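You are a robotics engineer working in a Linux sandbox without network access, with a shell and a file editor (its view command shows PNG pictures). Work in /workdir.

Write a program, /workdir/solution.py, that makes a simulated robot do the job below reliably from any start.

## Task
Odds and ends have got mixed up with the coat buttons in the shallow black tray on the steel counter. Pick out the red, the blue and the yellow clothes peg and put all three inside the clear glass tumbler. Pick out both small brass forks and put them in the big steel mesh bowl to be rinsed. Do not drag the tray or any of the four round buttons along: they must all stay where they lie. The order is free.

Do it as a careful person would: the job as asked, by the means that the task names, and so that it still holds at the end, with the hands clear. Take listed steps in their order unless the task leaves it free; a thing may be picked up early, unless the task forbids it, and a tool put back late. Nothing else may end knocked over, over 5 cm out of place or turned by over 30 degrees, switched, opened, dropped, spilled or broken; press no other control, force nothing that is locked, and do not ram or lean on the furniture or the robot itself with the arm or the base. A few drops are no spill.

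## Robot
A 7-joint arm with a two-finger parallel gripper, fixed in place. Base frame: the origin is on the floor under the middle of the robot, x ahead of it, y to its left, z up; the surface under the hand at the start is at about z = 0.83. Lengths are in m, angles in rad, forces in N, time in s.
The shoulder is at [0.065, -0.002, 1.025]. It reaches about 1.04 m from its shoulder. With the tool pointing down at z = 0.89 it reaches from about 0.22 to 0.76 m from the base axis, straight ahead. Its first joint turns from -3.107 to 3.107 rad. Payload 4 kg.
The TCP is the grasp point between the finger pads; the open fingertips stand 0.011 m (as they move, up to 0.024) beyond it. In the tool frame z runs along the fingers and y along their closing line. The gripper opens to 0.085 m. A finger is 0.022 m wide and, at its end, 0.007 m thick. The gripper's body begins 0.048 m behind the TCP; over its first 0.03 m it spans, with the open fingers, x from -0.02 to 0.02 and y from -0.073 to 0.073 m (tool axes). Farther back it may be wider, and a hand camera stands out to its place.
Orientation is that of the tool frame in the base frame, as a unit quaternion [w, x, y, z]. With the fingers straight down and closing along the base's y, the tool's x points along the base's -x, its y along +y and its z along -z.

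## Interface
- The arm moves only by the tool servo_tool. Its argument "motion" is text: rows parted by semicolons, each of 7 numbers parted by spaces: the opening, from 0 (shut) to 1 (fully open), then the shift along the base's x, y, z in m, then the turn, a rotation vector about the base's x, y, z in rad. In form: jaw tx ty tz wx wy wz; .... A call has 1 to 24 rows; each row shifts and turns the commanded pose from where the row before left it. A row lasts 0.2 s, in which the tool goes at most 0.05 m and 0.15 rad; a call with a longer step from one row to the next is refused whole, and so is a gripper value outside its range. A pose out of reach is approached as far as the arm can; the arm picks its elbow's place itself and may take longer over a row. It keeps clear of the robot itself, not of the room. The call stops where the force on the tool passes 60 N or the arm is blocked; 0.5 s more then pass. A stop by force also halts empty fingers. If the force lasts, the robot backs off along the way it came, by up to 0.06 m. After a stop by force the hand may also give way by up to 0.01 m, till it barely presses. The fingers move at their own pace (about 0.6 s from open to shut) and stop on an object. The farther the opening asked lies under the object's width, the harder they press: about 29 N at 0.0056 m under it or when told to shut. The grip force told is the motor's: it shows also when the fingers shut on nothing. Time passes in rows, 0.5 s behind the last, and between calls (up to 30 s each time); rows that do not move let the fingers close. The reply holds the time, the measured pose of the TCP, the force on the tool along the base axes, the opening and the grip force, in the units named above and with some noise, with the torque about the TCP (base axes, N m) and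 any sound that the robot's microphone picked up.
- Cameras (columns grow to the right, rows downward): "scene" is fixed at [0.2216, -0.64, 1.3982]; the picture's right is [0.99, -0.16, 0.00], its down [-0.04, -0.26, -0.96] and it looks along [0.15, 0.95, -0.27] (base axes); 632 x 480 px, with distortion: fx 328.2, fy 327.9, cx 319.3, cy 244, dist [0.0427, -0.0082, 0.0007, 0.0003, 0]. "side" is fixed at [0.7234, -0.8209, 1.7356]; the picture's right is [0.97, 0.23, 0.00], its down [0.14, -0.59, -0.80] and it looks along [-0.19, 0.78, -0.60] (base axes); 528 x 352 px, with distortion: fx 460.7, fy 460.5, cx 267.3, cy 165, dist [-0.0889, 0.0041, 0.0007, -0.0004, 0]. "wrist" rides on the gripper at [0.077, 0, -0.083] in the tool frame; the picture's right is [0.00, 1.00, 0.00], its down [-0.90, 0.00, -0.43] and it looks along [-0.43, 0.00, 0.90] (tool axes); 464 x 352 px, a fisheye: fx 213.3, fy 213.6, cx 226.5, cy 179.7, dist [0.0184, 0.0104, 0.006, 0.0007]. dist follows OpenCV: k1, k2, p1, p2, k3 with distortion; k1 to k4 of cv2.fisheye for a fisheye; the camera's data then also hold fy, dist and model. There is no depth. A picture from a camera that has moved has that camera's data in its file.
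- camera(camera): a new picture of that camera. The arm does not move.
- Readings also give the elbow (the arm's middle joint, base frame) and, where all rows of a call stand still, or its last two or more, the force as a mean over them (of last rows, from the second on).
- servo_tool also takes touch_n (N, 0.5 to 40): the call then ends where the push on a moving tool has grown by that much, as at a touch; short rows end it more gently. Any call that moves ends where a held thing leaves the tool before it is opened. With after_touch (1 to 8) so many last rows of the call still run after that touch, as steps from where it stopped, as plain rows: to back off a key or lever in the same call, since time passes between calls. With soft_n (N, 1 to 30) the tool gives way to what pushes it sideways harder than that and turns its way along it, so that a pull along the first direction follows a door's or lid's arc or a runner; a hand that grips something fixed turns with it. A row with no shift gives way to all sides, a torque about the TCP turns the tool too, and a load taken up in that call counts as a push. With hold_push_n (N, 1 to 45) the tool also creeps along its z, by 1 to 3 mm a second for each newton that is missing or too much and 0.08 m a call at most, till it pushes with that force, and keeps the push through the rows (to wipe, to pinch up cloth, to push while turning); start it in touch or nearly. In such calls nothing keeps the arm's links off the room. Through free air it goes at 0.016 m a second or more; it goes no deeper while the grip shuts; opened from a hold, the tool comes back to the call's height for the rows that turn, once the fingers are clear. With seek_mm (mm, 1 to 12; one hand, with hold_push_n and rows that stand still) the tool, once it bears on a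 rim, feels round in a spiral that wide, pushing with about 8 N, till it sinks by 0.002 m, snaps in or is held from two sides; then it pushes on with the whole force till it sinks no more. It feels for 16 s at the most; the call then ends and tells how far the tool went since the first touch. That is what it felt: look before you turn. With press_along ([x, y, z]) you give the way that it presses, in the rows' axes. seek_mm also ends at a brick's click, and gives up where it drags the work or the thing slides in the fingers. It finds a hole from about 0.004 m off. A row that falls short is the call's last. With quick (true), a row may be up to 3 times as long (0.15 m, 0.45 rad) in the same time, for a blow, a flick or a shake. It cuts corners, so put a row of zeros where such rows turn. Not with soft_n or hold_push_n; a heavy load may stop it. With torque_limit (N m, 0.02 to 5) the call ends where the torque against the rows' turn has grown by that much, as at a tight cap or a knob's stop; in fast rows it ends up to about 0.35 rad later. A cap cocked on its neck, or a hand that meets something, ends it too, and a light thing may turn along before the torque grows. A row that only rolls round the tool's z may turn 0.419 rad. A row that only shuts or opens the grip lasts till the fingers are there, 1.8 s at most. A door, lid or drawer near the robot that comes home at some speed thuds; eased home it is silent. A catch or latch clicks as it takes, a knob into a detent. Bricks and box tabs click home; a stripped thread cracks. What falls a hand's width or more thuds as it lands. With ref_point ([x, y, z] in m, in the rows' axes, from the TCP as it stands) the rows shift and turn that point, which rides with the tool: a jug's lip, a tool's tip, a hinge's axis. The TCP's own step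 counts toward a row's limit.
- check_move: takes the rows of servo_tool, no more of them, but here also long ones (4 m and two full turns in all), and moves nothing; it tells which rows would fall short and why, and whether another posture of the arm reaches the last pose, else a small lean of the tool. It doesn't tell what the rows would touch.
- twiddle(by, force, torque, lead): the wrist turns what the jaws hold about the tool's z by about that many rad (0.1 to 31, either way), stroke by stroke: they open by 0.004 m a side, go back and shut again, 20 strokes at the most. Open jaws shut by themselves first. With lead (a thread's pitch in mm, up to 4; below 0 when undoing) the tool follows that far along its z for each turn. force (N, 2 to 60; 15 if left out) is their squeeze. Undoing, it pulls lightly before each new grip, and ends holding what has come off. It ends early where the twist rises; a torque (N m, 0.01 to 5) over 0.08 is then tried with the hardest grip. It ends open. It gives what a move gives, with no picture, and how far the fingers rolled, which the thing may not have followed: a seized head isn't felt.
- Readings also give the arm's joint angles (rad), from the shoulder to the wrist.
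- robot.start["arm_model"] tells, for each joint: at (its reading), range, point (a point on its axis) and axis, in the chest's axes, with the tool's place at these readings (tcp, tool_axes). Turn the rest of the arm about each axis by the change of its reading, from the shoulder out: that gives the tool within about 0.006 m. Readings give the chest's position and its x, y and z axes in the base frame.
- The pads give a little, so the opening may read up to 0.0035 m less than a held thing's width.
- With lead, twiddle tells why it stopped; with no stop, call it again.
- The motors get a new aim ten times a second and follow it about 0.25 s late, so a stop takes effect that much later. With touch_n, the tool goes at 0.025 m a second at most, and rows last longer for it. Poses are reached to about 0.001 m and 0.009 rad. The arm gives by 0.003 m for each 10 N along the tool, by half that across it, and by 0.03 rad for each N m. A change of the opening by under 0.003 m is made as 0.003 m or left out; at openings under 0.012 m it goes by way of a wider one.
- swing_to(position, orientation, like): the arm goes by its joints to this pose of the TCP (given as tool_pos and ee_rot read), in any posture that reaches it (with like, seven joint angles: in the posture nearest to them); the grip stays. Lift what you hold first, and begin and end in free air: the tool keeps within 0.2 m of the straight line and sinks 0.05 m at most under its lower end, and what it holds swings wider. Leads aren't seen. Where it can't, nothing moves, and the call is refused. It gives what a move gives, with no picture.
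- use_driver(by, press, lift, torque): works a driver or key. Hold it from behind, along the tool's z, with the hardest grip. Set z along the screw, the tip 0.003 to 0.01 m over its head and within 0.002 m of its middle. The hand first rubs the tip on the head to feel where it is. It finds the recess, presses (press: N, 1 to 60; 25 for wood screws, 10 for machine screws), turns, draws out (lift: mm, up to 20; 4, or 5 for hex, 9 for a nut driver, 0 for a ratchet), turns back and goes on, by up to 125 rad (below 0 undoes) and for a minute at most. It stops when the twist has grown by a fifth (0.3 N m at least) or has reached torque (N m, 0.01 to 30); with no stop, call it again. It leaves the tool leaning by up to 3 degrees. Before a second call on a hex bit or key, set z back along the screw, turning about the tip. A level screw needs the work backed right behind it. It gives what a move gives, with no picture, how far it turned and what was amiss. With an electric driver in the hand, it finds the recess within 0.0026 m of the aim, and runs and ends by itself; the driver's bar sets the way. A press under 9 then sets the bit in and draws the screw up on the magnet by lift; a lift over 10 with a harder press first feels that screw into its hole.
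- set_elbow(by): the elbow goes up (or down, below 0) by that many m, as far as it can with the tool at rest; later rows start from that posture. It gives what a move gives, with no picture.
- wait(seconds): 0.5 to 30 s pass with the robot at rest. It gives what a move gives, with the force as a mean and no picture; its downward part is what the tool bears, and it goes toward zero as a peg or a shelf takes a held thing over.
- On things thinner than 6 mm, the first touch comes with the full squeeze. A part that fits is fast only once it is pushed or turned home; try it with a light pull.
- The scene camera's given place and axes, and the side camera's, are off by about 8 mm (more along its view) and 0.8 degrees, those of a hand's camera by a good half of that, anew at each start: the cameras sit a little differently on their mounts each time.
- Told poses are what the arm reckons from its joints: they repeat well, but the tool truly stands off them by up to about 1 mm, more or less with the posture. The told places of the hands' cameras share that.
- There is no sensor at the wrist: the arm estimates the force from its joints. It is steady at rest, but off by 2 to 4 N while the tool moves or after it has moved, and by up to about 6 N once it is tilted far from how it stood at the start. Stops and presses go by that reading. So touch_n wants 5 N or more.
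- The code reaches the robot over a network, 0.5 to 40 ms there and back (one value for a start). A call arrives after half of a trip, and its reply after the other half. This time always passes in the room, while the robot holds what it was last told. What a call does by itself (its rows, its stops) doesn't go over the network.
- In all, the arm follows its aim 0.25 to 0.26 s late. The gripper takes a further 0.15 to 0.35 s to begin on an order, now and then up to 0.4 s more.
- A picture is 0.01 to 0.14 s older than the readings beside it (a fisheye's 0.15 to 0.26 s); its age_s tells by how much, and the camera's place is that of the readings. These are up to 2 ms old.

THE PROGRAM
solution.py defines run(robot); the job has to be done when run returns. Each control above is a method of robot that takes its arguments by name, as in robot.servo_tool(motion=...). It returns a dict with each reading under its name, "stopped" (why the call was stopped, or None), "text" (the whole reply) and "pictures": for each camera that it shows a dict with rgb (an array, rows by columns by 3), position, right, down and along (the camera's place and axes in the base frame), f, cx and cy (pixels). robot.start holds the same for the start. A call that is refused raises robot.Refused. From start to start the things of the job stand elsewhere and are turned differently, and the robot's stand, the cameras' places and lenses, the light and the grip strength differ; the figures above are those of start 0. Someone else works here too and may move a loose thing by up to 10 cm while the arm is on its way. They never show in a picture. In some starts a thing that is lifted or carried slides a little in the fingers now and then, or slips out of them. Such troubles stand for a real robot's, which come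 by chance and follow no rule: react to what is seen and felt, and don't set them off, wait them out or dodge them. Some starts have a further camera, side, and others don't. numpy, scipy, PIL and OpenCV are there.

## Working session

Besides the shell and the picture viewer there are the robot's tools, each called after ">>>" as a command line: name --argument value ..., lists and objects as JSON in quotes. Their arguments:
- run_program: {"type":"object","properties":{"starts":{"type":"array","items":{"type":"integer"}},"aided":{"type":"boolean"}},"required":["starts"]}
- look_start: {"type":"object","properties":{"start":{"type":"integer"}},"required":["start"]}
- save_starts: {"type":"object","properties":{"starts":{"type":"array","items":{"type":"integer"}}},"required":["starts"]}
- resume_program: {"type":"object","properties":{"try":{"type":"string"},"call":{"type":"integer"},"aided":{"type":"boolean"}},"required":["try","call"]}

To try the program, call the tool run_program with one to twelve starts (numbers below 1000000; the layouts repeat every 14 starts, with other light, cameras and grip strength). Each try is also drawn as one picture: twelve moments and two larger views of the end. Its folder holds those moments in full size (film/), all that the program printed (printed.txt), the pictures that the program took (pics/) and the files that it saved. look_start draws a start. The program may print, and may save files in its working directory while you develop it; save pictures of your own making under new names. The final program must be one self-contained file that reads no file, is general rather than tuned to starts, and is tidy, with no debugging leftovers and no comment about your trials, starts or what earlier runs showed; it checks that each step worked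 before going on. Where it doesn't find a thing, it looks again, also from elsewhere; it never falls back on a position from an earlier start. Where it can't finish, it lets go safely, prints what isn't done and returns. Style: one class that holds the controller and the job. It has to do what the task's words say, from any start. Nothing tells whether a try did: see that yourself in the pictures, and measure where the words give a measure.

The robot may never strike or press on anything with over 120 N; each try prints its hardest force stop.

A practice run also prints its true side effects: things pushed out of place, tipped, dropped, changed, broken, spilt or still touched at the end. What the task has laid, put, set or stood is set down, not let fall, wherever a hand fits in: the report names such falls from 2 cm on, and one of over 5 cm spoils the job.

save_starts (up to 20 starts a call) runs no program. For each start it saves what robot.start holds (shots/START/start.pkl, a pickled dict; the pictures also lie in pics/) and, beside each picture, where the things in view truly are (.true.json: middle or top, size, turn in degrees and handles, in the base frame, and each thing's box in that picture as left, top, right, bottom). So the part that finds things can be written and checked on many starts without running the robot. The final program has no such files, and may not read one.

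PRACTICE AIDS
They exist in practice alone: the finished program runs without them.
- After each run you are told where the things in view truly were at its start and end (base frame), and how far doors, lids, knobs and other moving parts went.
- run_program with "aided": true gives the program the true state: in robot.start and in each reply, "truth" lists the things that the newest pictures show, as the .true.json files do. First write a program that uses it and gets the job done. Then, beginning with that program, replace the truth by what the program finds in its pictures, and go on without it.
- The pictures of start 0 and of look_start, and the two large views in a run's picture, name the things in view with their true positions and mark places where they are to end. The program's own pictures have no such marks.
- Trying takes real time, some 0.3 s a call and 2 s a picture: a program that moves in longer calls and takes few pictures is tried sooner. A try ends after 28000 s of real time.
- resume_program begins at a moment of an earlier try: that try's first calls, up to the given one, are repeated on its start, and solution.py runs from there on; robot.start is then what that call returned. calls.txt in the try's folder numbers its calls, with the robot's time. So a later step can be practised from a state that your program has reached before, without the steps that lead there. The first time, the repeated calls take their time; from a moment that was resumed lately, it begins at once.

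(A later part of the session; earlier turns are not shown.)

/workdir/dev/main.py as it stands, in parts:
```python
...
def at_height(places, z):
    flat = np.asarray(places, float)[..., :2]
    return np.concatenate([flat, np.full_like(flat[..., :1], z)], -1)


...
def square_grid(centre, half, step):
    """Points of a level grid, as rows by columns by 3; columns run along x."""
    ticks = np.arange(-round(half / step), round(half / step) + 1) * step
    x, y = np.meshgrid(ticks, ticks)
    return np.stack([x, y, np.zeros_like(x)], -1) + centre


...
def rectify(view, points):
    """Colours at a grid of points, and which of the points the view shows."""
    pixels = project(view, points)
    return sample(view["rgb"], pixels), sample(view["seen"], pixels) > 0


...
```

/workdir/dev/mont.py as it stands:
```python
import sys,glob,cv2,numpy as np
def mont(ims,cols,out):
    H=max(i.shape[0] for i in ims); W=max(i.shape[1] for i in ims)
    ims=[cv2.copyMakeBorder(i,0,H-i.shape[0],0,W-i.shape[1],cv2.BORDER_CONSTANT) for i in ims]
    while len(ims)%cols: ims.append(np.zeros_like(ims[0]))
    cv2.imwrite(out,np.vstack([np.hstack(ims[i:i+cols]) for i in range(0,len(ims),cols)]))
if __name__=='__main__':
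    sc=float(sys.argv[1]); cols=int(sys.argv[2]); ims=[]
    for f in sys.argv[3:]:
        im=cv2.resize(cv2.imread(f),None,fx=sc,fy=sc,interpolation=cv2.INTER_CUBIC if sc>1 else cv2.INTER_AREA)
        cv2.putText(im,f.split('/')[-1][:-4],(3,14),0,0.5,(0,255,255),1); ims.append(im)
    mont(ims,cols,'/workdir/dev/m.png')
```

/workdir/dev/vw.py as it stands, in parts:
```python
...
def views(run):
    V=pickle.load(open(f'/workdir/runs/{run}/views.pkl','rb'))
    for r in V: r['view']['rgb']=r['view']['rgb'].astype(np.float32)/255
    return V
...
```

```bash
cd /workdir/dev && cat trailer.py build.sh vw.py; ls /workdir/runs
```

```text
# ======== development trailer
import functools as _ft, pickle as _pk, traceback as _tb, time as _time
_log = None; _depth = [0]; _views = []; _truth = {}; _S = [None]
def _short(v):
    if isinstance(v, Pose): return 'P(%s %.0f %.0f)' % (_short(v.place), np.degrees(v.heading), np.degrees(-v.lean @ left_of(v.heading)))
    if isinstance(v, Thing): return '%s(%s %.0f L%.0f W%.0f)' % (v.kind, _short(v.place), np.degrees(v.heading), v.length * 1e3, v.width * 1e3)
    if isinstance(v, np.ndarray): return '[' + ' '.join('%.4f' % a for a in v.ravel()) + ']' if v.size < 9 else 'arr'
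    if isinstance(v, dict): return 'view%s' % v.get('n', '')
    if isinstance(v, (list, tuple)): return '(' + ', '.join(_short(a) for a in v[:(1 if isinstance(v[0] if v else 0, Pose) else 4)]) + (' ..%d' % len(v) if len(v) > 4 else '') + ')'
    if isinstance(v, (float, np.floating)): return '%.4f' % v
    if callable(v): return getattr(v, '__name__', 'f')
    if isinstance(v, Sorter): return ''
    return str(v)
def _w(t): _log.write('  ' * _depth[0] + t + '\n'); _log.flush()
def _wrap(f, head=False):
    @_ft.wraps(f)
    def g(*a, **k):
        if head: _w('> %s %s' % (f.__name__, ' '.join(_short(x) for x in a))); _depth[0] += 1
        try: r = f(*a, **k)
        except Exception as e:
            if head: _depth[0] -= 1
            _w('! %s: %r' % (f.__name__, e)); raise
        if head: _depth[0] -= 1
        if not head: _w('%s %s -> %s' % (f.__name__, ' '.join(_short(x) for x in a if isinstance(x, (str, dict)) or callable(x)), _short(r)))
        elif r is not None: _w('< %s' % _short(r))
        return r
    return g
class _Robot:
    def __init__(s, r): s._r = r; s.start = r.start; s.Refused = r.Refused; s.n = 0
    def __getattr__(s, name):
        def call(**k):
            s.n += 1
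            r = getattr(s._r, name)(**k)
            if name == 'check_move':
                'short' in r['text'] and _w('#%d check %s' % (s.n, r['text'][r['text'].find('('):][:70]))
            elif name != 'camera':
                extra = [l for l in r['text'].split('\n') if l.split(':')[0] not in ('t', 'tool_pos', 'ee_rot', 'wrist_force', 'wrist_torque', 'gripper_width', 'grip_force', 'joint angles', 'elbow', 'chest position', 'chest axes', "joints allow a turn about the tool's z of")]
                _w('#%d %s%s t%.1f %s F%s w%.4f g%.0f q%s %s' % (s.n, name[:5], k.get('motion', '').count(';') + 1, r['t'], r['tool_pos'], np.round(r['wrist_force'], 1).tolist(), r['gripper_width'], r['grip_force'], np.round(r['joint angles'], 1).tolist(), ' '.join(e.replace('the force on the tool changed by as much as was asked', 'TOUCH').split('; the commanded')[0] for e in extra if not e.startswith('mean force'))[:200]))
            else:
                s.truth = r.get('truth', [])
                for t in s.truth:
                    if any(x in t['name'] for x in ('peg', 'fruit fork', 'tumbler', 'bowl', 'button')) and 'one arm' not in t['name']:
                        key = t['name'], tuple(t['centre']), t.get('tilt')
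                        if key not in _truth:
                            _truth[key] = 1; _w('   T %s %s yaw %s tilt %s' % (t['name'], t['centre'], t.get('yaw'), t.get('tilt')))
            return r
        return call
_look = Sorter.look
def look(self):
    v = _look(self); v['n'] = self.robot.n
    _views.append(dict(n=self.robot.n, view=dict(v, rgb=(np.clip(v['rgb'], 0, 1) * 255).astype(np.uint8)), frame=self.frame(), width=self.reading['gripper_width'], held=self.held and (self.held.kind, self.held_ends), truth=self.robot.truth, glass=self.glass, bowl=self.bowl, tray=tuple(self.tray or ()), counter=self.counter, stack=[f.name for f in _tb.extract_stack() if f.name != 'g'][-5:-1]))
    _w('#%d look' % self.robot.n)
    return v
Sorter.look = look
for _n, _f in list(vars(Sorter).items()):
    if callable(_f) and _n not in ('__init__', 'frame', 'pose', 'look', 'relief', 'clearance', 'servo', 'gripping', 'rows', 'within_reach', 'move', 'rise', 'grip', 'route', 'near_tray', 'upright_grasps', 'nose_grasps', 'drop_poses', 'look_from', 'work') and not _n.endswith(('_poses', '_grasps')):
        setattr(Sorter, _n, _wrap(_f, True))
for _n in ('tray_candidates', 'fit_tray', 'calibrate', 'find_things', 'find_round', 'pegs_within', 'held_peg', 'pegs_in_glass', 'peg_heights'):
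    if _n in globals(): globals()[_n] = _wrap(globals()[_n])
_run = run
def run(robot):
    global _log
    _log = open('debug.txt', 'w'); t0 = _time.process_time()
    try: _run(_Robot(robot))
    except Exception: _w(_tb.format_exc()); print(_tb.format_exc()[-400:])
    _w('cpu %.0f' % (_time.process_time() - t0))
    _pk.dump(_views, open('views.pkl', 'wb'))
#!/bin/bash
cd /workdir/dev
cat p1_vision.py p2_control.py > main.py
if [ "$1" = clean ]; then cp main.py ../solution.py; else cat main.py trailer.py > ../solution.py; fi
python3 -c "import sys; sys.path.insert(0,'/workdir'); import solution" && rm -rf /workdir/__pycache__
"""python3 vw.py run cols scale n1 n2 ... | or a function-name filter"""
import sys,pickle,cv2,numpy as np
sys.path.insert(0,'/workdir/dev')
from mont import mont
def views(run):
    V=pickle.load(open(f'/workdir/runs/{run}/views.pkl','rb'))
    for r in V: r['view']['rgb']=r['view']['rgb'].astype(np.float32)/255
    return V
def bgr(v): return np.ascontiguousarray((np.clip(v['rgb'],0,1)*255).astype(np.uint8)[...,::-1])
if __name__=='__main__':
    ims=[]; cols=int(sys.argv[1]); sc=float(sys.argv[2])
    for spec in sys.argv[3:]:
        run,keys=spec.split(':'); keys=keys.split(',')
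        for r in views(run):
            if str(r['n']) in keys or any(k in r['stack'][-2:] for k in keys):
                im=cv2.resize(bgr(r['view']),None,fx=sc,fy=sc,interpolation=cv2.INTER_CUBIC if sc>1 else cv2.INTER_AREA)
                cv2.putText(im,'%s #%d'%(run[9:],r['n']),(3,14),0,0.5,(0,255,255),1); ims.append(im)
    mont(ims,cols,'/workdir/dev/m.png'); print(len(ims))
002_start1
003_start1
004_start1
005_start1
006_start1
007_start0
007_start10
007_start11
007_start12
007_start2
007_start3
007_start4
007_start5
007_start6
007_start7
007_start8
007_start9
008_start14
009_start14
009_start15
010_start14
011_start16
011_start17
011_start18
011_start19
```

```bash
cd /workdir && ls; cut -c1-200 runs/011_start18/debug.txt | head -150
```

```text
dev
pics
runs
shots
solution.py
start0
> survey 
  > find_tray 
    tray_candidates  -> ([0.3850 0.5000 0.8340], [0.0750 0.2000 0.8340], [0.6850 0.1800 0.8340])
    > swing_over  [0.3850 0.5000 0.8340]
      #1 swing1 t5.2 [0.3339, 0.4323, 1.162] F[-0.8, -0.1, -0.1] w0.0852 g0 q[1.1, 0.2, 0.0, 1.4, 0.1, 1.1, -0.1] 
      #2 servo2 t6.1 [0.3336, 0.4325, 1.162] F[-0.8, -0.1, -0.1] w0.0852 g0 q[1.1, 0.2, 0.0, 1.4, 0.1, 1.1, -0.1] 
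       T red clothes peg [0.345, 0.404, 0.839] yaw 0.0 tilt 0
       T glass tumbler [0.586, 0.34, 0.885] yaw -85.0 tilt 0
       T blue clothes peg [0.441, 0.41, 0.839] yaw 90.0 tilt 0
       T yellow clothes peg [0.346, 0.57, 0.839] yaw 90.0 tilt 0
       T brass fruit fork [0.425, 0.575, 0.836] yaw 30.0 tilt 0
       T mesh rinsing bowl [0.1, 0.465, 0.893] yaw 0.0 tilt 0
       T brass fruit fork [0.385, 0.49, 0.836] yaw 0.0 tilt 0
       T grey coat button [0.39, 0.375, 0.837] yaw 0.0 tilt 0
       T white coat button [0.335, 0.455, 0.837] yaw 0.0 tilt 0
       T brown coat button [0.435, 0.525, 0.837] yaw 0.0 tilt 0
       T green coat button [0.385, 0.61, 0.837] yaw 0.0 tilt 0
    #3 look
    tray_candidates  -> ([0.4000 0.5100 0.8340], [0.7650 0.1950 0.8340], [0.0050 0.8100 0.8340])
    fit_tray  -> (tray([0.3865 0.4970 0.8300] 90 L320 W240), 0.5442)
  < view3
  > approach  (P([0.3869 0.4227 1.0521] 90 25) ..18)
    #5 servo12 t9.6 [0.387, 0.4234, 1.0521] F[0.4, -1.0, 0.7] w0.0852 g0 q[0.6, 0.3, -0.1, 1.5, -0.3, 1.0, 1.0] 
  < P([0.3869 0.4227 1.0521] 90 25)
  #6 look
  > approach  (P([0.3728 0.4922 0.9997] 22 6) ..18)
    #8 servo17 t13.7 [0.3717, 0.4914, 0.9991] F[0.2, -1.7, 0.6] w0.0852 g0 q[1.2, 0.6, 0.3, 1.1, -0.1, 1.3, -0.6] 
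  < P([0.3728 0.4922 0.9997] 22 6)
  #9 look
  > approach  (P([0.4057 0.4105 0.9668] 110 45) ..18)
    #11 servo21 t18.6 [0.4056, 0.4102, 0.9671] F[1.9, -0.6, 1.7] w0.0852 g0 q[0.2, 0.6, -0.5, 1.7, -0.7, 0.9, 1.8] 
  < P([0.4057 0.4105 0.9668] 110 45)
  #12 look
  > approach  (P([0.3803 0.4662 1.0252] 150 10) ..18)
    #14 servo14 t22.1 [0.3807, 0.4656, 1.0254] F[0.4, -0.5, -0.5] w0.0852 g0 q[0.7, 0.7, -0.3, 1.0, 0.0, 1.5, 1.6] 
  < P([0.3803 0.4662 1.0252] 150 10)
  #15 look
  calibrate  -> ([-0.0001 0.0006 -0.0001 -0.0119 0.0039 0.0021], 0.8300)
  fit_tray  -> (tray([0.3850 0.4895 0.8300] 91 L320 W240), 0.5113)
  > approach  (P([0.1659 0.3927 1.0722] 91 25) ..18)
    #17 servo16 t27.7 [0.1664, 0.393, 1.0719] F[0.4, 0.2, 0.5] w0.0852 g0 q[0.8, -0.0, -0.3, 1.9, -0.2, 0.9, 0.5] 
  < P([0.1659 0.3927 1.0722] 91 25)
  #18 look
  > approach  (P([0.5859 0.3967 1.0722] 91 25) ..18)
    #20 servo19 t32.1 [0.5857, 0.3973, 1.0717] F[0.0, -0.7, 0.0] w0.0852 g0 q[0.4, 0.7, -0.1, 0.8, -0.4, 1.4, 1.1] 
  < P([0.5859 0.3967 1.0722] 91 25)
  #21 look
  > find_bowl  (view3, view6, view9, view12 ..7)
    find_round bowl_support -> (([0.1000 0.4645 0.8300], 0.4538), ([0.6250 0.4375 0.8300], 0.1164), ([0.5455 0.4815 0.8300], 0.1078))
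  > find_glass  (view3, view6, view9, view12 ..7)
    find_round glass_support -> (([0.5865 0.3400 0.8300], 0.1318), ([0.8235 0.6090 0.8300], 0.0757), ([0.7050 0.4815 0.8300], 0.0729), ([0.6725 0.5545 0.8300], 0.0451))
    > inspect_glass  [0.5865 0.3400 0.8300]
      > approach  (P([0.5662 0.3118 1.0022] 54 25) ..18)
        #23 servo12 t37.7 [0.5666, 0.3115, 1.043] F[0.1, -0.7, 1.6] w0.0852 g0 q[0.5, 0.4, 0.1, 1.4, -0.3, 0.9, 0.7] 
      < P([0.5662 0.3118 1.0422] 54 25)
      #24 look
      find_round glass_support -> (([0.5860 0.3410 0.8300], 0.4639))
      pegs_within view24 -> set()
    < True
> inspect_tray 
  > approach  (P([0.3856 0.4248 1.0422] 91 25) ..18)
    #26 servo13 t41.1 [0.3854, 0.4256, 1.0422] F[0.1, -0.7, 0.1] w0.0852 g0 q[0.7, 0.3, -0.1, 1.5, -0.3, 1.0, 1.0] 
  < P([0.3856 0.4248 1.0422] 91 25)
  #27 look
  find_things view27 brass -> (brass([0.3845 0.4891 0.8360] 1 L121 W12), brass([0.4249 0.5749 0.8360] 30 L122 W13))
  find_things view27 blue -> (blue([0.4361 0.4091 0.8395] 89 L73 W27))
  find_things view27 yellow -> (yellow([0.3393 0.5692 0.8395] 91 L75 W26))
  find_things view27 red -> (red([0.3446 0.4089 0.8395] 1 L71 W25))
> bowl_fork  brass([0.3845 0.4891 0.8360] 1 L121 W12)
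  > pick  brass([0.3845 0.4891 0.8360] 1 L121 W12) upright_grasps
    > approach  (P([0.3845 0.4891 0.8590] 1 0) ..14) 0.0500 brass([0.3845 0.4891 0.8360] 1 L121 W12)
      #29 servo20 t46.9 [0.3838, 0.4885, 0.9084] F[-1.0, -1.0, -0.7] w0.0283 g0 q[1.2, 0.8, 0.4, 1.2, -0.3, 1.2, -0.8] 
    < P([0.3845 0.4891 0.8590] 1 0)
    #30 look
    find_things view30 brass -> (brass([0.3838 0.4892 0.8360] 0 L123 W11), brass([0.4136 0.5689 0.8360] -151 L97 W11))
    > lower  P([0.3838 0.4892 0.8590] 0 0) 0.0100
      #31 servo17 t51.6 [0.3838, 0.4894, 0.8571] F[-0.8, -1.1, 0.7] w0.0283 g0 q[1.2, 0.8, 0.4, 1.2, -0.3, 1.1, -0.8] stopped in row 14: TOUCH
    < -0.0019
    #32 servo2 t52.5 [0.3837, 0.4894, 0.8584] F[-0.6, -0.3, -0.4] w0.0283 g0 q[1.2, 0.8, 0.4, 1.2, -0.3, 1.1, -0.8] 
    #33 servo1 t53.8 [0.3837, 0.4894, 0.8585] F[-0.5, -0.3, -0.4] w0.0101 g42 q[1.2, 0.8, 0.4, 1.2, -0.3, 1.1, -0.8] 
    #34 servo5 t55.4 [0.3838, 0.4893, 0.9087] F[-0.6, -0.4, -1.4] w0.0101 g42 q[1.2, 0.8, 0.4, 1.2, -0.3, 1.2, -0.8] 
       T brass fruit fork [0.385, 0.489, 0.886] yaw 0.0 tilt 0
    #35 look
  > approach  (P([0.0897 0.4897 0.8605] 0 0) ..35) 0.1460
    #37 servo19 t59.9 [0.0902, 0.4887, 1.0058] F[0.0, -0.8, -1.3] w0.0101 g42 q[1.7, 0.5, 0.3, 1.4, -0.1, 1.3, -1.4] 
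  < P([0.0897 0.4897 0.8605] 0 0)
     T brass fruit fork [0.091, 0.489, 0.983] yaw 0.0 tilt 0
  #38 look
  > set_down  P([0.0897 0.4897 0.8605] 0 0)
    > lower  P([0.0897 0.4897 0.8605] 0 0) 0.0100
      #39 servo22 t68.1 [0.0895, 0.4899, 0.8594] F[0.0, -1.2, 0.3] w0.0101 g42 q[1.7, 0.6, 0.2, 1.6, -0.2, 0.9, -1.4] stopped in row 18: TOUCH
    < -0.0011
    #40 servo2 t69.0 [0.0893, 0.4902, 0.8607] F[0.1, -0.8, -0.8] w0.0101 g42 q[1.7, 0.6, 0.2, 1.6, -0.2, 0.9, -1.4] 
    #41 servo1 t70.2 [0.0893, 0.4902, 0.8607] F[0.1, -0.8, -0.6] w0.0281 g0 q[1.7, 0.6, 0.2, 1.6, -0.2, 0.9, -1.4] 
    #42 servo5 t71.7 [0.0897, 0.4898, 0.9114] F[0.1, 0.1, -1.5] w0.0281 g0 q[1.7, 0.6, 0.2, 1.6, -0.1, 1.0, -1.4] 
  > inspect_bowl 
    > approach  (P([0.1003 0.4298 1.0222] 91 25) ..18)
      #44 servo20 t77.0 [0.0998, 0.4296, 1.0215] F[0.7, 0.1, -0.1] w0.0852 g0 q[1.3, 0.1, -0.1, 2.0, -0.1, 0.7, 0.2] 
    < P([0.1003 0.4298 1.0222] 91 25)
       T brass fruit fork [0.091, 0.49, 0.837] yaw 0.0 tilt 0
    #45 look
    find_round bowl_support -> (([0.0985 0.4650 0.8300], 0.5482))
    find_things view45 brass -> (brass([0.0900 0.4897 0.8370] 1 L115 W9))
> inspect_tray 
  > approach  (P([0.3856 0.4248 1.0422] 91 25) ..18)
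    #47 servo15 t80.8 [0.3858, 0.4248, 1.0431] F[-0.3, -1.2, -0.1] w0.0852 g0 q[0.8, 0.3, 0.1, 1.6, -0.4, 1.0, 1.1] 
  < P([0.3856 0.4248 1.0422] 91 25)
  #48 look
  find_things view48 brass -> (brass([0.4254 0.5753 0.8360] 30 L121 W12))
  find_things view48 blue -> (blue([0.4368 0.4094 0.8395] 90 L72 W27))
  find_things view48 yellow -> (yellow([0.3397 0.5700 0.8395] 90 L73 W27))
  find_things view48 red -> (red([0.3452 0.4090 0.8395] 1 L72 W25))
> bowl_fork  brass([0.4254 0.5753 0.8360] 30 L121 W12)
  > pick  brass([0.4254 0.5753 0.8360] 30 L121 W12) upright_grasps
    > approach  (P([0.4254 0.5753 0.8590] 30 0) ..13) 0.0500 brass([0.4254 0.5753 0.8360] 30 L121 W12)
      #50 servo16 t85.8 [0.4253, 0.5758, 0.9083] F[0.6, -0.9, -0.8] w0.0283 g0 q[1.1, 1.1, 0.4, 0.5, -0.4, 1.6, -0.4] 
    < P([0.4254 0.5753 0.8590] 30 0)
    #51 look
    find_things view51 brass -> (brass([0.4240 0.5736 0.8360] 30 L123 W11))
    > lower  P([0.4240 0.5736 0.8590] 30 0) 0.0100
      #52 servo17 t90.6 [0.4238, 0.5737, 0.8571] F[0.0, -1.5, 0.8] w0.0283 g0 q[1.1, 1.1, 0.4, 0.7, -0.4, 1.4, -0.3] stopped in row 15: TOUCH
    < -0.0019
    #53 servo2 t91.5 [0.4238, 0.5737, 0.8582] F[0.0, -0.9, -0.1] w0.0283 g0 q[1.1, 1.1, 0.4, 0.7, -0.4, 1.4, -0.3] 
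    #54 servo1 t92.7 [0.4238, 0.5737, 0.8583] F[0.0, -1.0, 0.0] w0.0101 g42 q[1.1, 1.1, 0.4, 0.7, -0.4, 1.4, -0.3] 
    #55 servo5 t94.2 [0.4243, 0.5734, 0.9085] F[-0.5, -0.5, -0.2] w0.0101 g42 q[1.1, 1.1, 0.4, 0.6, -0.4, 1.5, -0.4] 
       T brass fruit fork [0.425, 0.574, 0.886] yaw 30.0 tilt 0
    #56 look
  > approach  (P([0.0772 0.4817 0.8605] 30 0) ..35) 0.1460
    #58 servo21 t99.6 [0.1022, 0.4388, 1.0064] F[1.1, -1.2, -0.7] w0.0101 g42 q[1.7, 0.4, 0.3, 1.6, -0.1, 1.2, -0.8] 
  < P([0.1023 0.4385 0.8605] 30 0)
     T brass fruit fork [0.104, 0.44, 0.984] yaw 30.0 tilt 0
  #59 look
  > set_down  P([0.1023 0.4385 0.8605] 30 0)
    > lower  P([0.1023 0.4385 0.8605] 30 0) 0.0100
      #60 servo22 t107.9 [0.1023, 0.4397, 0.8593] F[-0.3, -0.3, -0.3] w0.0101 g42 q[1.7, 0.5, 0.3, 1.8, -0.2, 0.8, -0.8] stopped in row 18: TOUCH
    < -0.0012
    #61 servo2 t108.8 [0.1023, 0.439, 0.8608] F[-0.2, 0.3, -1.6] w0.0101 g42 q[1.7, 0.5, 0.3, 1.8, -0.2, 0.8, -0.8] 
    #62 servo1 t110.0 [0.1023, 0.439, 0.8607] F[-0.3, 0.3, -1.5] w0.0281 g0 q[1.7, 0.5, 0.3, 1.8, -0.2, 0.8, -0.8] 
    #63 servo5 t111.5 [0.1024, 0.439, 0.9112] F[-0.2, -1.0, -1.8] w0.0281 g0 q[1.7, 0.5, 0.3, 1.7, -0.2, 1.0, -0.8] 
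  > inspect_bowl 
    > approach  (P([0.0988 0.4303 1.0222] 91 25) ..18)
      #65 servo16 t116.1 [0.0989, 0.4307, 1.0218] F[0.7, -0.7, 0.2] w0.0852 g0 q[1.5, 0.1, 0.1, 2.0, -0.1, 0.7, 0.2] 
    < P([0.0988 0.4303 1.0222] 91 25)
       T brass fruit fork [0.104, 0.44, 0.837] yaw 30.0 tilt 0
    #66 look
    find_round bowl_support -> (([0.0985 0.4655 0.8300], 0.5478))
    find_things view66 brass -> (brass([0.1024 0.4378 0.8370] 30 L113 W8), brass([0.0905 0.4891 0.8370] 1 L116 W9))
> inspect_tray 
  > approach  (P([0.3856 0.4248 1.0422] 91 25) ..18)
    #68 servo15 t119.8 [0.3859, 0.4244, 1.0415] F[0.1, -1.2, 0.3] w0.0852 g0 q[0.9, 0.3, 0.3, 1.6, -0.5, 1.0, 1.1] 
```

```bash
cd /workdir && python3 dev/vw.py 4 0.8 011_start18:glass_peg
```

```text
20
```

View /workdir/dev/m.png

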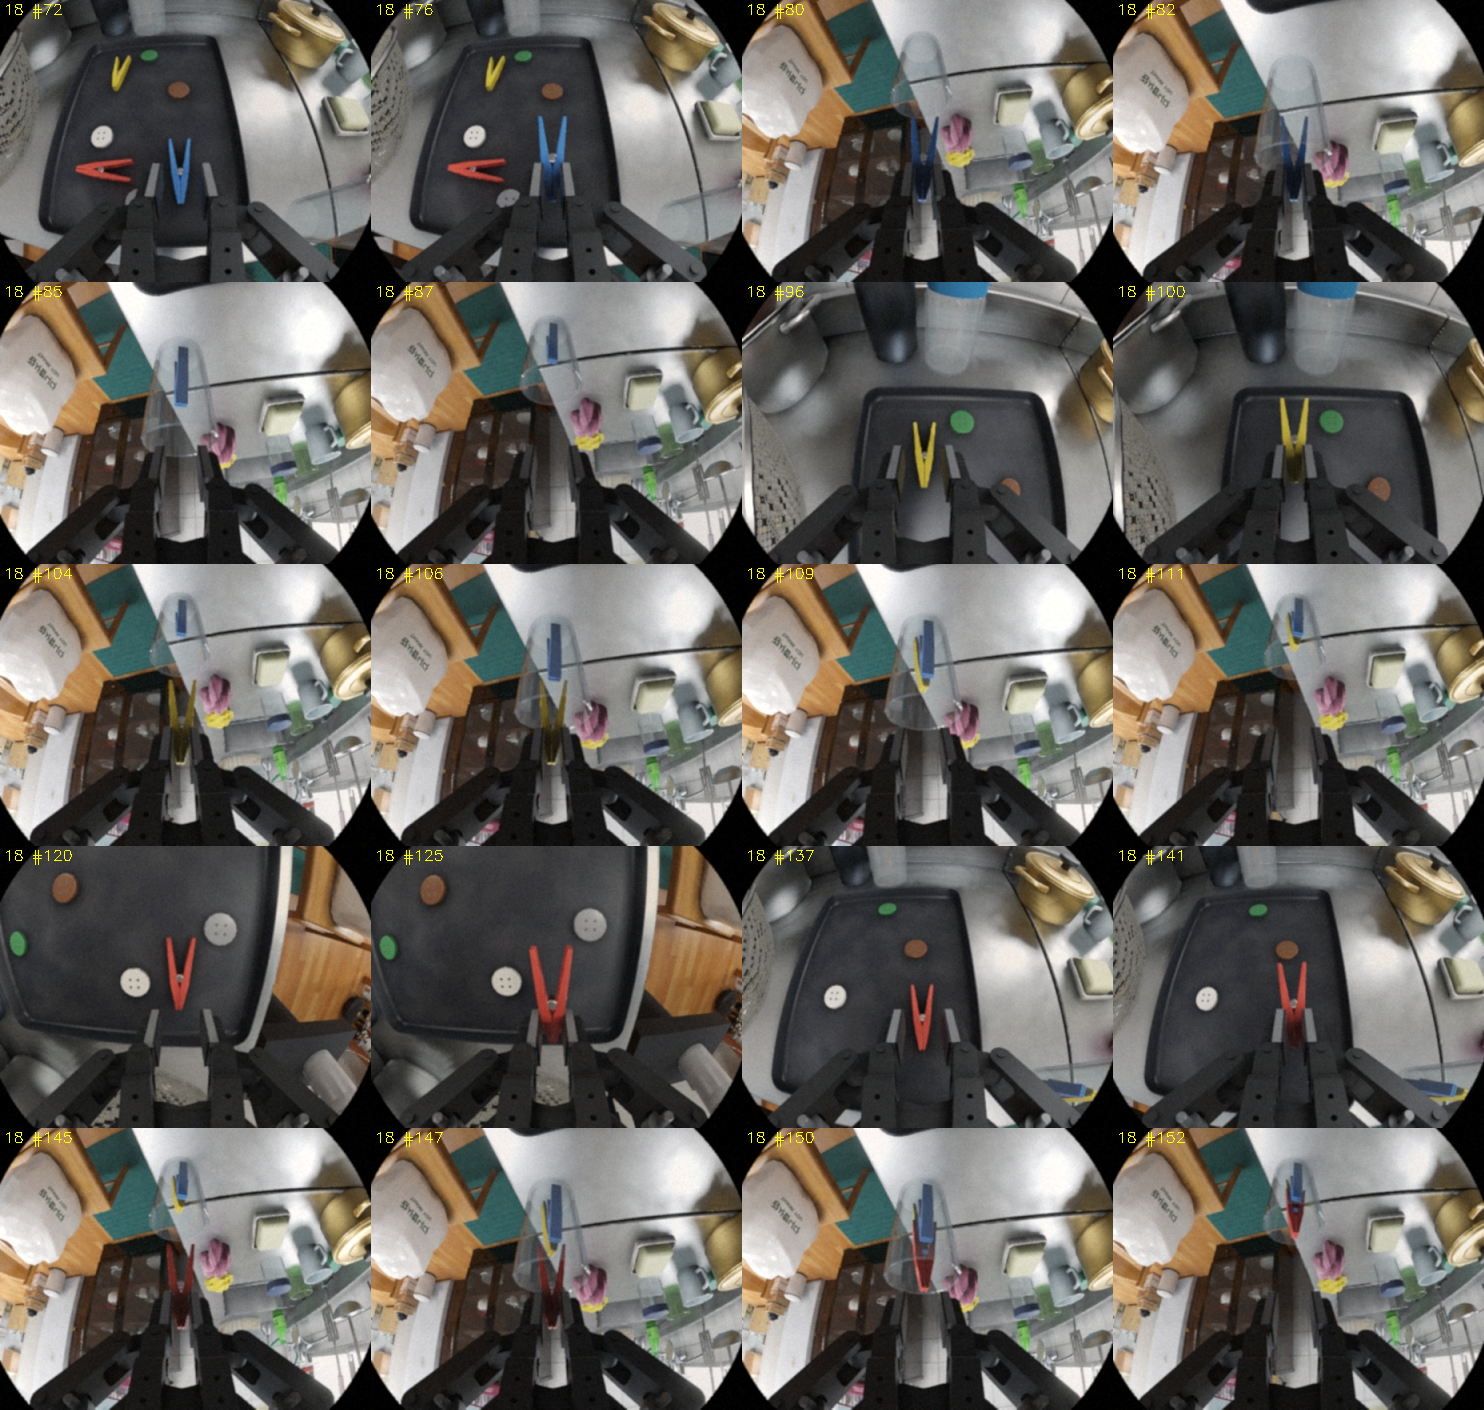

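```bash
cd /workdir && cut -c1-200 runs/011_start18/debug.txt | sed -n 150,330p | grep -v find_things
```

```text
    #68 servo15 t119.8 [0.3859, 0.4244, 1.0415] F[0.1, -1.2, 0.3] w0.0852 g0 q[0.9, 0.3, 0.3, 1.6, -0.5, 1.0, 1.1] 
  < P([0.3856 0.4248 1.0422] 91 25)
  #69 look
> glass_peg  blue([0.4366 0.4091 0.8395] 89 L73 W27)
  > pick  blue([0.4366 0.4091 0.8395] 89 L73 W27) nose_grasps
    > approach  (P([0.4363 0.3758 0.8588] 89 50)) 0.0500 blue([0.4366 0.4091 0.8395] 89 L73 W27)
      #71 servo11 t124.1 [0.4362, 0.3754, 0.9091] F[0.8, -0.1, 0.6] w0.0276 g0 q[0.1, 0.6, -0.3, 2.0, -1.3, 0.7, 2.3] 
    < P([0.4363 0.3758 0.8588] 89 50)
    #72 look
    > lower  P([0.4357 0.3763 0.8595] 90 50)
      #73 servo9 t127.8 [0.4354, 0.3764, 0.8597] F[1.5, -0.8, 3.3] w0.0276 g0 q[0.1, 0.7, -0.3, 2.0, -1.4, 0.6, 2.6] 
    < 0.0002
    #74 servo1 t129.1 [0.4354, 0.3764, 0.8597] F[1.5, -0.7, 3.3] w0.0137 g42 q[0.1, 0.7, -0.3, 2.0, -1.4, 0.6, 2.6] 
    #75 servo5 t130.6 [0.4357, 0.3762, 0.9093] F[0.5, -1.1, 0.8] w0.0137 g42 q[0.1, 0.6, -0.3, 2.0, -1.3, 0.7, 2.3] 
       T blue clothes peg [0.442, 0.409, 0.889] yaw 90.0 tilt 0
    #76 look
  > approach  (P([0.5735 0.3437 0.9700] 165 -34) ..16) 0.0650
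    #78 servo24 t136.3 [0.5735, 0.3444, 1.0369] F[0.0, -1.5, 0.0] w0.0132 g42 q[0.9, 0.5, 0.1, 1.3, 0.5, 1.0, 1.9] 
    #79 servo3 t137.4 [0.5737, 0.3443, 1.0357] F[0.0, -1.4, 0.2] w0.0132 g42 q[0.9, 0.5, 0.1, 1.3, 0.5, 1.0, 1.9] 
  < P([0.5735 0.3437 0.9700] 165 -34)
     T blue clothes peg [0.591, 0.347, 1.001] yaw 143.0 tilt 84
  #80 look
  find_round glass_support -> (([0.5855 0.3380 0.8300], 0.3200))
  > lower  P([0.5735 0.3437 0.9700] 165 -34)
    #81 servo10 t141.8 [0.5732, 0.3439, 0.9696] F[-1.2, -1.0, 0.6] w0.0132 g42 q[0.9, 0.6, 0.1, 1.4, 0.6, 0.9, 1.7] 
  < -0.0004
     T blue clothes peg [0.591, 0.346, 0.934] yaw 157.0 tilt 84
  #82 look
  #83 servo1 t143.0 [0.5732, 0.344, 0.9698] F[-1.1, -1.0, 0.7] w0.0235 g0 q[0.9, 0.6, 0.1, 1.4, 0.6, 0.9, 1.7] 
  #84 servo2 t144.0 [0.5732, 0.3439, 0.9697] F[-1.1, -1.0, 0.7] w0.0235 g0 q[0.9, 0.6, 0.1, 1.4, 0.6, 0.9, 1.7] 
     T blue clothes peg [0.576, 0.346, 0.871] yaw 62.0 tilt 90
  #85 look
  #86 servo6 t145.8 [0.5731, 0.3436, 1.0301] F[-0.9, 0.1, -0.7] w0.0235 g0 q[0.9, 0.6, 0.1, 1.3, 0.5, 1.0, 1.8] 
  #87 look
  > inspect_glass  [0.5855 0.3380 0.8300]
    > approach  (P([0.5652 0.3098 1.0022] 54 25) ..18)
      #89 servo24 t152.1 [0.5657, 0.3094, 1.0013] F[0.6, 0.9, 0.8] w0.0847 g0 q[0.6, 0.5, 0.2, 1.5, -0.4, 0.8, 0.8] 
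    < P([0.5652 0.3098 1.0022] 54 25)
    #90 look
    find_round glass_support -> (([0.5880 0.3390 0.8300], 0.4114))
    pegs_within view90 -> {'blue'}
  < True
> inspect_tray 
  > approach  (P([0.3856 0.4248 1.0422] 91 25) ..18)
    #92 servo13 t155.5 [0.3856, 0.4243, 1.042] F[1.7, -0.9, 0.4] w0.0847 g0 q[0.7, 0.3, 0.0, 1.5, -0.4, 1.0, 1.0] 
  < P([0.3856 0.4248 1.0422] 91 25)
  #93 look
> glass_peg  yellow([0.3393 0.5700 0.8395] 91 L73 W26)
  > pick  yellow([0.3393 0.5700 0.8395] 91 L73 W26) nose_grasps
    > approach  (P([0.3397 0.5367 0.8588] 91 50)) 0.0500 yellow([0.3393 0.5700 0.8395] 91 L73 W26)
      #95 servo12 t160.1 [0.3397, 0.5376, 0.9096] F[0.8, -0.9, 1.5] w0.0283 g0 q[0.2, 0.9, -1.1, 1.9, -1.3, -0.1, 2.2] 
    < P([0.3397 0.5367 0.8588] 91 50)
    #96 look
    > lower  P([0.3406 0.5362 0.8595] 90 50)
      #97 servo9 t163.7 [0.3403, 0.536, 0.8592] F[0.3, -0.7, 2.6] w0.0283 g0 q[0.1, 1.2, -1.2, 2.0, -1.0, -0.4, 2.1] 
    < -0.0003
    #98 servo1 t165.1 [0.3403, 0.536, 0.8592] F[0.3, -0.7, 2.6] w0.0132 g42 q[0.1, 1.2, -1.2, 2.0, -1.0, -0.4, 2.1] 
    #99 servo5 t166.6 [0.3407, 0.5358, 0.9093] F[0.7, -0.2, 1.1] w0.0132 g42 q[0.1, 1.0, -1.1, 1.9, -1.2, -0.2, 2.2] 
       T yellow clothes peg [0.347, 0.57, 0.89] yaw 90.0 tilt 0
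    #100 look
  > approach  (P([0.5761 0.3419 0.9776] 165 -34) ..16) 0.0650
    #102 servo24 t172.2 [0.5756, 0.3425, 1.043] F[-1.6, 0.2, -0.2] w0.0132 g42 q[0.9, 0.5, 0.1, 1.3, 0.5, 1.1, 1.9] 
    #103 servo3 t173.3 [0.5756, 0.3426, 1.0429] F[-1.2, -0.6, 0.1] w0.0132 g42 q[0.9, 0.5, 0.1, 1.3, 0.5, 1.1, 1.9] 
  < P([0.5761 0.3419 0.9776] 165 -34)
     T yellow clothes peg [0.593, 0.346, 1.007] yaw 143.0 tilt 84
  #104 look
  find_round glass_support -> (([0.5865 0.3370 0.8300], 0.2918))
  > lower  P([0.5761 0.3419 0.9776] 165 -34)
    #105 servo10 t177.7 [0.5754, 0.3411, 0.9764] F[-1.1, 0.8, -0.2] w0.0132 g41 q[0.9, 0.6, 0.1, 1.4, 0.6, 0.9, 1.8] 
  < -0.0012
     T yellow clothes peg [0.593, 0.344, 0.941] yaw 143.0 tilt 84
  #106 look
  #107 servo1 t178.9 [0.5759, 0.342, 0.9773] F[-1.7, -0.1, -0.6] w0.0245 g0 q[0.9, 0.6, 0.1, 1.4, 0.6, 0.9, 1.8] 
  #108 servo2 t179.8 [0.5759, 0.342, 0.9774] F[-1.7, -0.2, -0.6] w0.0245 g0 q[0.9, 0.6, 0.1, 1.4, 0.6, 0.9, 1.8] 
     T blue clothes peg [0.573, 0.349, 0.871] yaw 69.0 tilt 90
     T yellow clothes peg [0.601, 0.343, 0.871] yaw 94.0 tilt 90
  #109 look
  #110 servo6 t181.7 [0.5765, 0.3413, 1.0372] F[-1.4, -0.7, -1.2] w0.0245 g0 q[0.9, 0.6, 0.1, 1.3, 0.5, 1.1, 1.9] 
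  #111 look
  > inspect_glass  [0.5865 0.3370 0.8300]
    > approach  (P([0.5662 0.3089 1.0022] 54 25) ..18)
      #113 servo24 t188.0 [0.5665, 0.3092, 1.0026] F[-0.3, -1.3, 0.6] w0.0852 g0 q[0.6, 0.5, 0.2, 1.5, -0.4, 0.8, 0.8] 
    < P([0.5662 0.3089 1.0022] 54 25)
    #114 look
    find_round glass_support -> (([0.5875 0.3390 0.8300], 0.4044))
    pegs_within view114 -> {'blue', 'yellow'}
  < True
> inspect_tray 
  > approach  (P([0.3856 0.4248 1.0422] 91 25) ..18)
    #116 servo13 t191.3 [0.3858, 0.4249, 1.0429] F[1.3, -1.7, -0.4] w0.0852 g0 q[0.7, 0.3, -0.0, 1.5, -0.4, 1.0, 1.0] 
  < P([0.3856 0.4248 1.0422] 91 25)
  #117 look
> glass_peg  red([0.3447 0.4090 0.8395] 2 L71 W25)
  > pick  red([0.3447 0.4090 0.8395] 2 L71 W25) upright_grasps
    > approach  (P([0.3267 0.4085 0.8590] 2 0) ..6) 0.0500 red([0.3447 0.4090 0.8395] 2 L71 W25)
      #119 servo20 t196.8 [0.3273, 0.408, 0.909] F[-0.2, -1.1, 0.7] w0.0283 g0 q[1.3, 0.6, 0.4, 1.6, -0.3, 1.0, -0.7] 
    < P([0.3267 0.4085 0.8590] 2 0)
    #120 look
    > lower  P([0.3251 0.4094 0.8590] 0 0) 0.0100
      #121 servo17 t201.6 [0.3255, 0.4094, 0.8573] F[-0.6, -0.4, 0.6] w0.0283 g0 q[1.2, 0.6, 0.4, 1.6, -0.3, 0.9, -0.7] stopped in row 15: TOUCH
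    < -0.0017
    #122 servo2 t202.5 [0.3256, 0.4096, 0.8584] F[-0.3, -0.2, -0.6] w0.0283 g0 q[1.2, 0.6, 0.4, 1.6, -0.3, 0.9, -0.7] 
    #123 servo1 t203.6 [0.3256, 0.4096, 0.8585] F[-0.3, -0.2, -0.6] w0.0168 g42 q[1.2, 0.6, 0.4, 1.6, -0.3, 0.9, -0.7] 
    #124 servo5 t205.2 [0.3249, 0.4096, 0.9089] F[-0.1, -1.4, -1.6] w0.0168 g42 q[1.3, 0.6, 0.4, 1.6, -0.3, 1.0, -0.8] 
       T red clothes peg [0.344, 0.403, 0.89] yaw 1.0 tilt 0
    #125 look
  > lay_in_tray 
    > approach  (P([0.4456 0.4125 0.8595] 91 0) ..74) 0.0500
      #127 servo20 t210.4 [0.4474, 0.4124, 0.9088] F[-1.5, -1.2, -0.7] w0.0168 g42 q[0.8, 0.7, 0.0, 1.3, -0.0, 1.2, 0.8] 
    < P([0.4456 0.4125 0.8595] 91 0)
    > set_down  P([0.4456 0.4125 0.8595] 91 0)
      > lower  P([0.4456 0.4125 0.8595] 91 0) 0.0100
        #128 servo17 t214.8 [0.4453, 0.4126, 0.8583] F[0.3, -1.1, 0.4] w0.0163 g41 q[0.8, 0.8, 0.0, 1.3, -0.0, 1.0, 0.8] stopped in row 13: TOUCH
      < -0.0012
      #129 servo2 t215.7 [0.4451, 0.4123, 0.8596] F[0.2, -1.2, -0.4] w0.0163 g42 q[0.8, 0.8, 0.0, 1.3, -0.0, 1.0, 0.8] 
      #130 servo1 t216.8 [0.445, 0.4123, 0.8596] F[0.2, -1.2, -0.3] w0.0281 g0 q[0.8, 0.8, 0.0, 1.3, -0.0, 1.0, 0.8] 
      #131 servo5 t218.3 [0.4446, 0.4123, 0.9095] F[-0.3, -1.8, -1.7] w0.0281 g0 q[0.8, 0.7, 0.0, 1.3, -0.0, 1.2, 0.8] 
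> inspect_tray 
  > approach  (P([0.3856 0.4248 1.0422] 91 25) ..18)
    #133 servo10 t222.1 [0.3859, 0.4254, 1.0422] F[0.5, -0.3, 0.2] w0.0852 g0 q[0.6, 0.4, -0.2, 1.5, -0.3, 1.0, 1.0] 
  < P([0.3856 0.4248 1.0422] 91 25)
     T red clothes peg [0.451, 0.433, 0.839] yaw 91.0 tilt 0
  #134 look
> glass_peg  red([0.4460 0.4322 0.8395] 91 L71 W27)
  > pick  red([0.4460 0.4322 0.8395] 91 L71 W27) nose_grasps
    > approach  (P([0.4464 0.3989 0.8588] 91 50)) 0.0500 red([0.4460 0.4322 0.8395] 91 L71 W27)
      #136 servo10 t225.6 [0.446, 0.3986, 0.9083] F[0.6, 0.1, 1.8] w0.0281 g0 q[-0.2, 0.8, -0.9, 1.9, -0.6, 0.3, 1.8] 
    < P([0.4464 0.3989 0.8588] 91 50)
    #137 look
    > lower  P([0.4454 0.3994 0.8597] 91 50)
      #138 servo9 t229.2 [0.4459, 0.3996, 0.86] F[0.4, 0.5, 2.9] w0.0281 g0 q[-0.2, 1.0, -0.9, 1.9, -0.6, 0.2, 1.8] 
    < 0.0003
    #139 servo1 t230.3 [0.4459, 0.3996, 0.8601] F[0.5, 0.5, 2.8] w0.0132 g42 q[-0.2, 1.0, -0.9, 1.9, -0.6, 0.2, 1.8] 
    #140 servo5 t231.9 [0.4454, 0.3995, 0.9099] F[1.4, -1.6, 0.2] w0.0132 g42 q[-0.2, 0.8, -0.9, 1.9, -0.6, 0.3, 1.8] 
       T red clothes peg [0.451, 0.433, 0.889] yaw 92.0 tilt 0
    #141 look
  > approach  (P([0.5750 0.3432 0.9775] 165 -34) ..16) 0.0650
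    #143 servo24 t237.3 [0.5749, 0.3444, 1.0424] F[-0.8, -1.2, -0.3] w0.0127 g42 q[0.7, 0.6, -0.3, 1.3, 0.8, 1.2, 1.7] 
    #144 servo3 t238.5 [0.5752, 0.344, 1.0425] F[-0.8, -1.1, 0.0] w0.0127 g42 q[0.7, 0.6, -0.3, 1.3, 0.8, 1.2, 1.7] 
  < P([0.5750 0.3432 0.9775] 165 -34)
     T red clothes peg [0.594, 0.346, 1.007] yaw 162.0 tilt 83
  #145 look
  find_round glass_support -> (([0.5875 0.3380 0.8300], 0.2985))
  > lower  P([0.5750 0.3432 0.9775] 165 -34)
    #146 servo10 t242.8 [0.5755, 0.3427, 0.9773] F[-1.9, -0.8, 0.3] w0.0127 g42 q[0.7, 0.6, -0.3, 1.4, 0.8, 1.0, 1.6] 
  < -0.0002
     T red clothes peg [0.594, 0.345, 0.941] yaw 163.0 tilt 83
  #147 look
  #148 servo1 t244.1 [0.5755, 0.3428, 0.9774] F[-2.0, -0.8, 0.4] w0.0240 g0 q[0.7, 0.6, -0.3, 1.4, 0.8, 1.0, 1.6] 
  #149 servo2 t245.0 [0.5756, 0.3428, 0.9774] F[-2.0, -0.8, 0.4] w0.0240 g0 q[0.7, 0.6, -0.3, 1.4, 0.8, 1.0, 1.6] 
     T red clothes peg [0.595, 0.346, 0.91] yaw 158.0 tilt 86
     T yellow clothes peg [0.601, 0.344, 0.871] yaw -20.0 tilt 90
  #150 look
  #151 servo6 t246.8 [0.5749, 0.3423, 1.0373] F[-1.5, 0.0, -1.1] w0.0240 g0 q[0.7, 0.6, -0.3, 1.3, 0.8, 1.2, 1.7] 
  #152 look
  > inspect_glass  [0.5875 0.3380 0.8300]
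    > approach  (P([0.5672 0.3099 1.0022] 54 25) ..18)
      #154 servo24 t253.1 [0.5676, 0.3109, 1.0016] F[0.5, -0.1, 1.0] w0.0847 g0 q[0.3, 0.5, -0.3, 1.5, -0.1, 0.8, 0.5] 
    < P([0.5672 0.3099 1.0022] 54 25)
    #155 look
    find_round glass_support -> (([0.5860 0.3395 0.8300], 0.3749))
```

```bash
cd /workdir && cat > dev/t_top.py <<'E'
import sys; sys.path.insert(0,'/workdir/dev')
from vw import *
from main import *
ims=[]
for run in sys.argv[1:]:
    for r in views(run):
        if 'inspect_glass' in r['stack'] and 'glass_peg' in r['stack']:
            g=[t for t in r['truth'] if 'tumbler' in t['name']]
            c=np.array(g[0]['centre']) if g else r['glass']
            pts=square_grid(at_height(c,0.83+0.075),0.045,0.0003)
            rgb,seen=rectify(r['view'],pts)
            im=np.ascontiguousarray((np.clip(rgb,0,1)*255).astype(np.uint8)[::-1,:,::-1])
            cv2.circle(im,(150,150),int(0.026/0.0003),(0,255,0),1)
            cv2.putText(im,'%s #%d'%(run[9:],r['n']),(3,14),0,0.5,(0,255,255),1); ims.append(im)
mont(ims,6,'/workdir/dev/m.png'); print(len(ims))
E
python3 dev/t_top.py 009_start15 010_start14 011_start16 011_start17 011_start18 011_start19; for r in 010_start14 011_start16 011_start17 011_start19; do echo $r; grep -E "T .*(peg|tumbler)" runs/$r/debug.txt | awk '{z=$0; if (z ~ /tilt (8|9|7|6)[0-9]/ || z ~ /tumbler/) print}' | cut -c1-100; done
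```

```text
16
010_start14
       T glass tumbler [0.749, -0.06, 0.885] yaw -44.0 tilt 0
     T blue clothes peg [0.755, -0.057, 1.004] yaw 116.0 tilt 84
     T blue clothes peg [0.755, -0.059, 0.937] yaw 120.0 tilt 84
     T blue clothes peg [0.749, -0.055, 0.871] yaw 151.0 tilt 90
     T yellow clothes peg [0.756, -0.057, 1.009] yaw 126.0 tilt 84
     T yellow clothes peg [0.756, -0.058, 0.943] yaw 127.0 tilt 84
     T yellow clothes peg [0.76, -0.051, 0.871] yaw -179.0 tilt 88
     T yellow clothes peg [0.759, -0.051, 0.871] yaw -179.0 tilt 90
011_start16
       T glass tumbler [0.704, 0.013, 0.885] yaw -1.0 tilt 0
     T blue clothes peg [0.718, 0.015, 1.0] yaw 134.0 tilt 84
     T blue clothes peg [0.707, 0.018, 1.0] yaw 135.0 tilt 84
     T blue clothes peg [0.707, 0.018, 0.935] yaw 135.0 tilt 84
     T blue clothes peg [0.71, 0.02, 0.87] yaw 169.0 tilt 64
     T yellow clothes peg [0.713, 0.02, 1.012] yaw 106.0 tilt 84
     T yellow clothes peg [0.713, 0.019, 0.947] yaw 107.0 tilt 84
     T blue clothes peg [0.71, 0.011, 0.871] yaw 161.0 tilt 69
     T yellow clothes peg [0.695, 0.025, 0.871] yaw 158.0 tilt 90
     T red clothes peg [0.714, 0.015, 1.009] yaw 137.0 tilt 83
     T red clothes peg [0.715, 0.015, 0.943] yaw 141.0 tilt 83
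     T red clothes peg [0.704, 0.018, 0.871] yaw 154.0 tilt 90
     T blue clothes peg [0.712, 0.008, 0.871] yaw 173.0 tilt 75
011_start17
       T glass tumbler [0.362, -0.601, 0.885] yaw -135.0 tilt 0
     T blue clothes peg [0.371, -0.606, 1.002] yaw 66.0 tilt 84
     T blue clothes peg [0.369, -0.606, 0.936] yaw 66.0 tilt 84
     T yellow clothes peg [0.37, -0.606, 1.008] yaw 51.0 tilt 84
     T yellow clothes peg [0.368, -0.606, 0.943] yaw 52.0 tilt 84
     T blue clothes peg [0.365, -0.586, 0.871] yaw 7.0 tilt 90
     T yellow clothes peg [0.372, -0.595, 0.871] yaw 14.0 tilt 90
     T red clothes peg [0.369, -0.608, 1.008] yaw 71.0 tilt 84
     T red clothes peg [0.368, -0.607, 0.943] yaw 74.0 tilt 84
     T red clothes peg [0.364, -0.614, 0.871] yaw -120.0 tilt 92
     T blue clothes peg [0.364, -0.585, 0.871] yaw -30.0 tilt 93
     T yellow clothes peg [0.373, -0.592, 0.871] yaw 84.0 tilt 90
     T red clothes peg [0.364, -0.615, 0.871] yaw 47.0 tilt 90
011_start19
       T glass tumbler [0.597, -0.076, 0.885] yaw -57.0 tilt 0
     T blue clothes peg [0.605, -0.076, 1.0] yaw 136.0 tilt 84
     T blue clothes peg [0.605, -0.076, 0.936] yaw 135.0 tilt 84
     T yellow clothes peg [0.607, -0.076, 1.006] yaw 120.0 tilt 83
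     T yellow clothes peg [0.607, -0.075, 0.941] yaw 118.0 tilt 83
     T blue clothes peg [0.587, -0.072, 0.871] yaw -8.0 tilt 91
     T yellow clothes peg [0.613, -0.075, 0.871] yaw 83.0 tilt 88
     T blue clothes peg [0.588, -0.072, 0.871] yaw 102.0 tilt 90
     T yellow clothes peg [0.613, -0.074, 0.871] yaw 93.0 tilt 90
     T red clothes peg [0.606, -0.078, 1.007] yaw 138.0 tilt 84
     T red clothes peg [0.605, -0.077, 0.943] yaw 137.0 tilt 84
     T red clothes peg [0.604, -0.086, 0.907] yaw 65.0 tilt 64
     T blue clothes peg [0.585, -0.07, 0.871] yaw -4.0 tilt 92
     T yellow clothes peg [0.611, -0.07, 0.871] yaw -112.0 tilt 93
```

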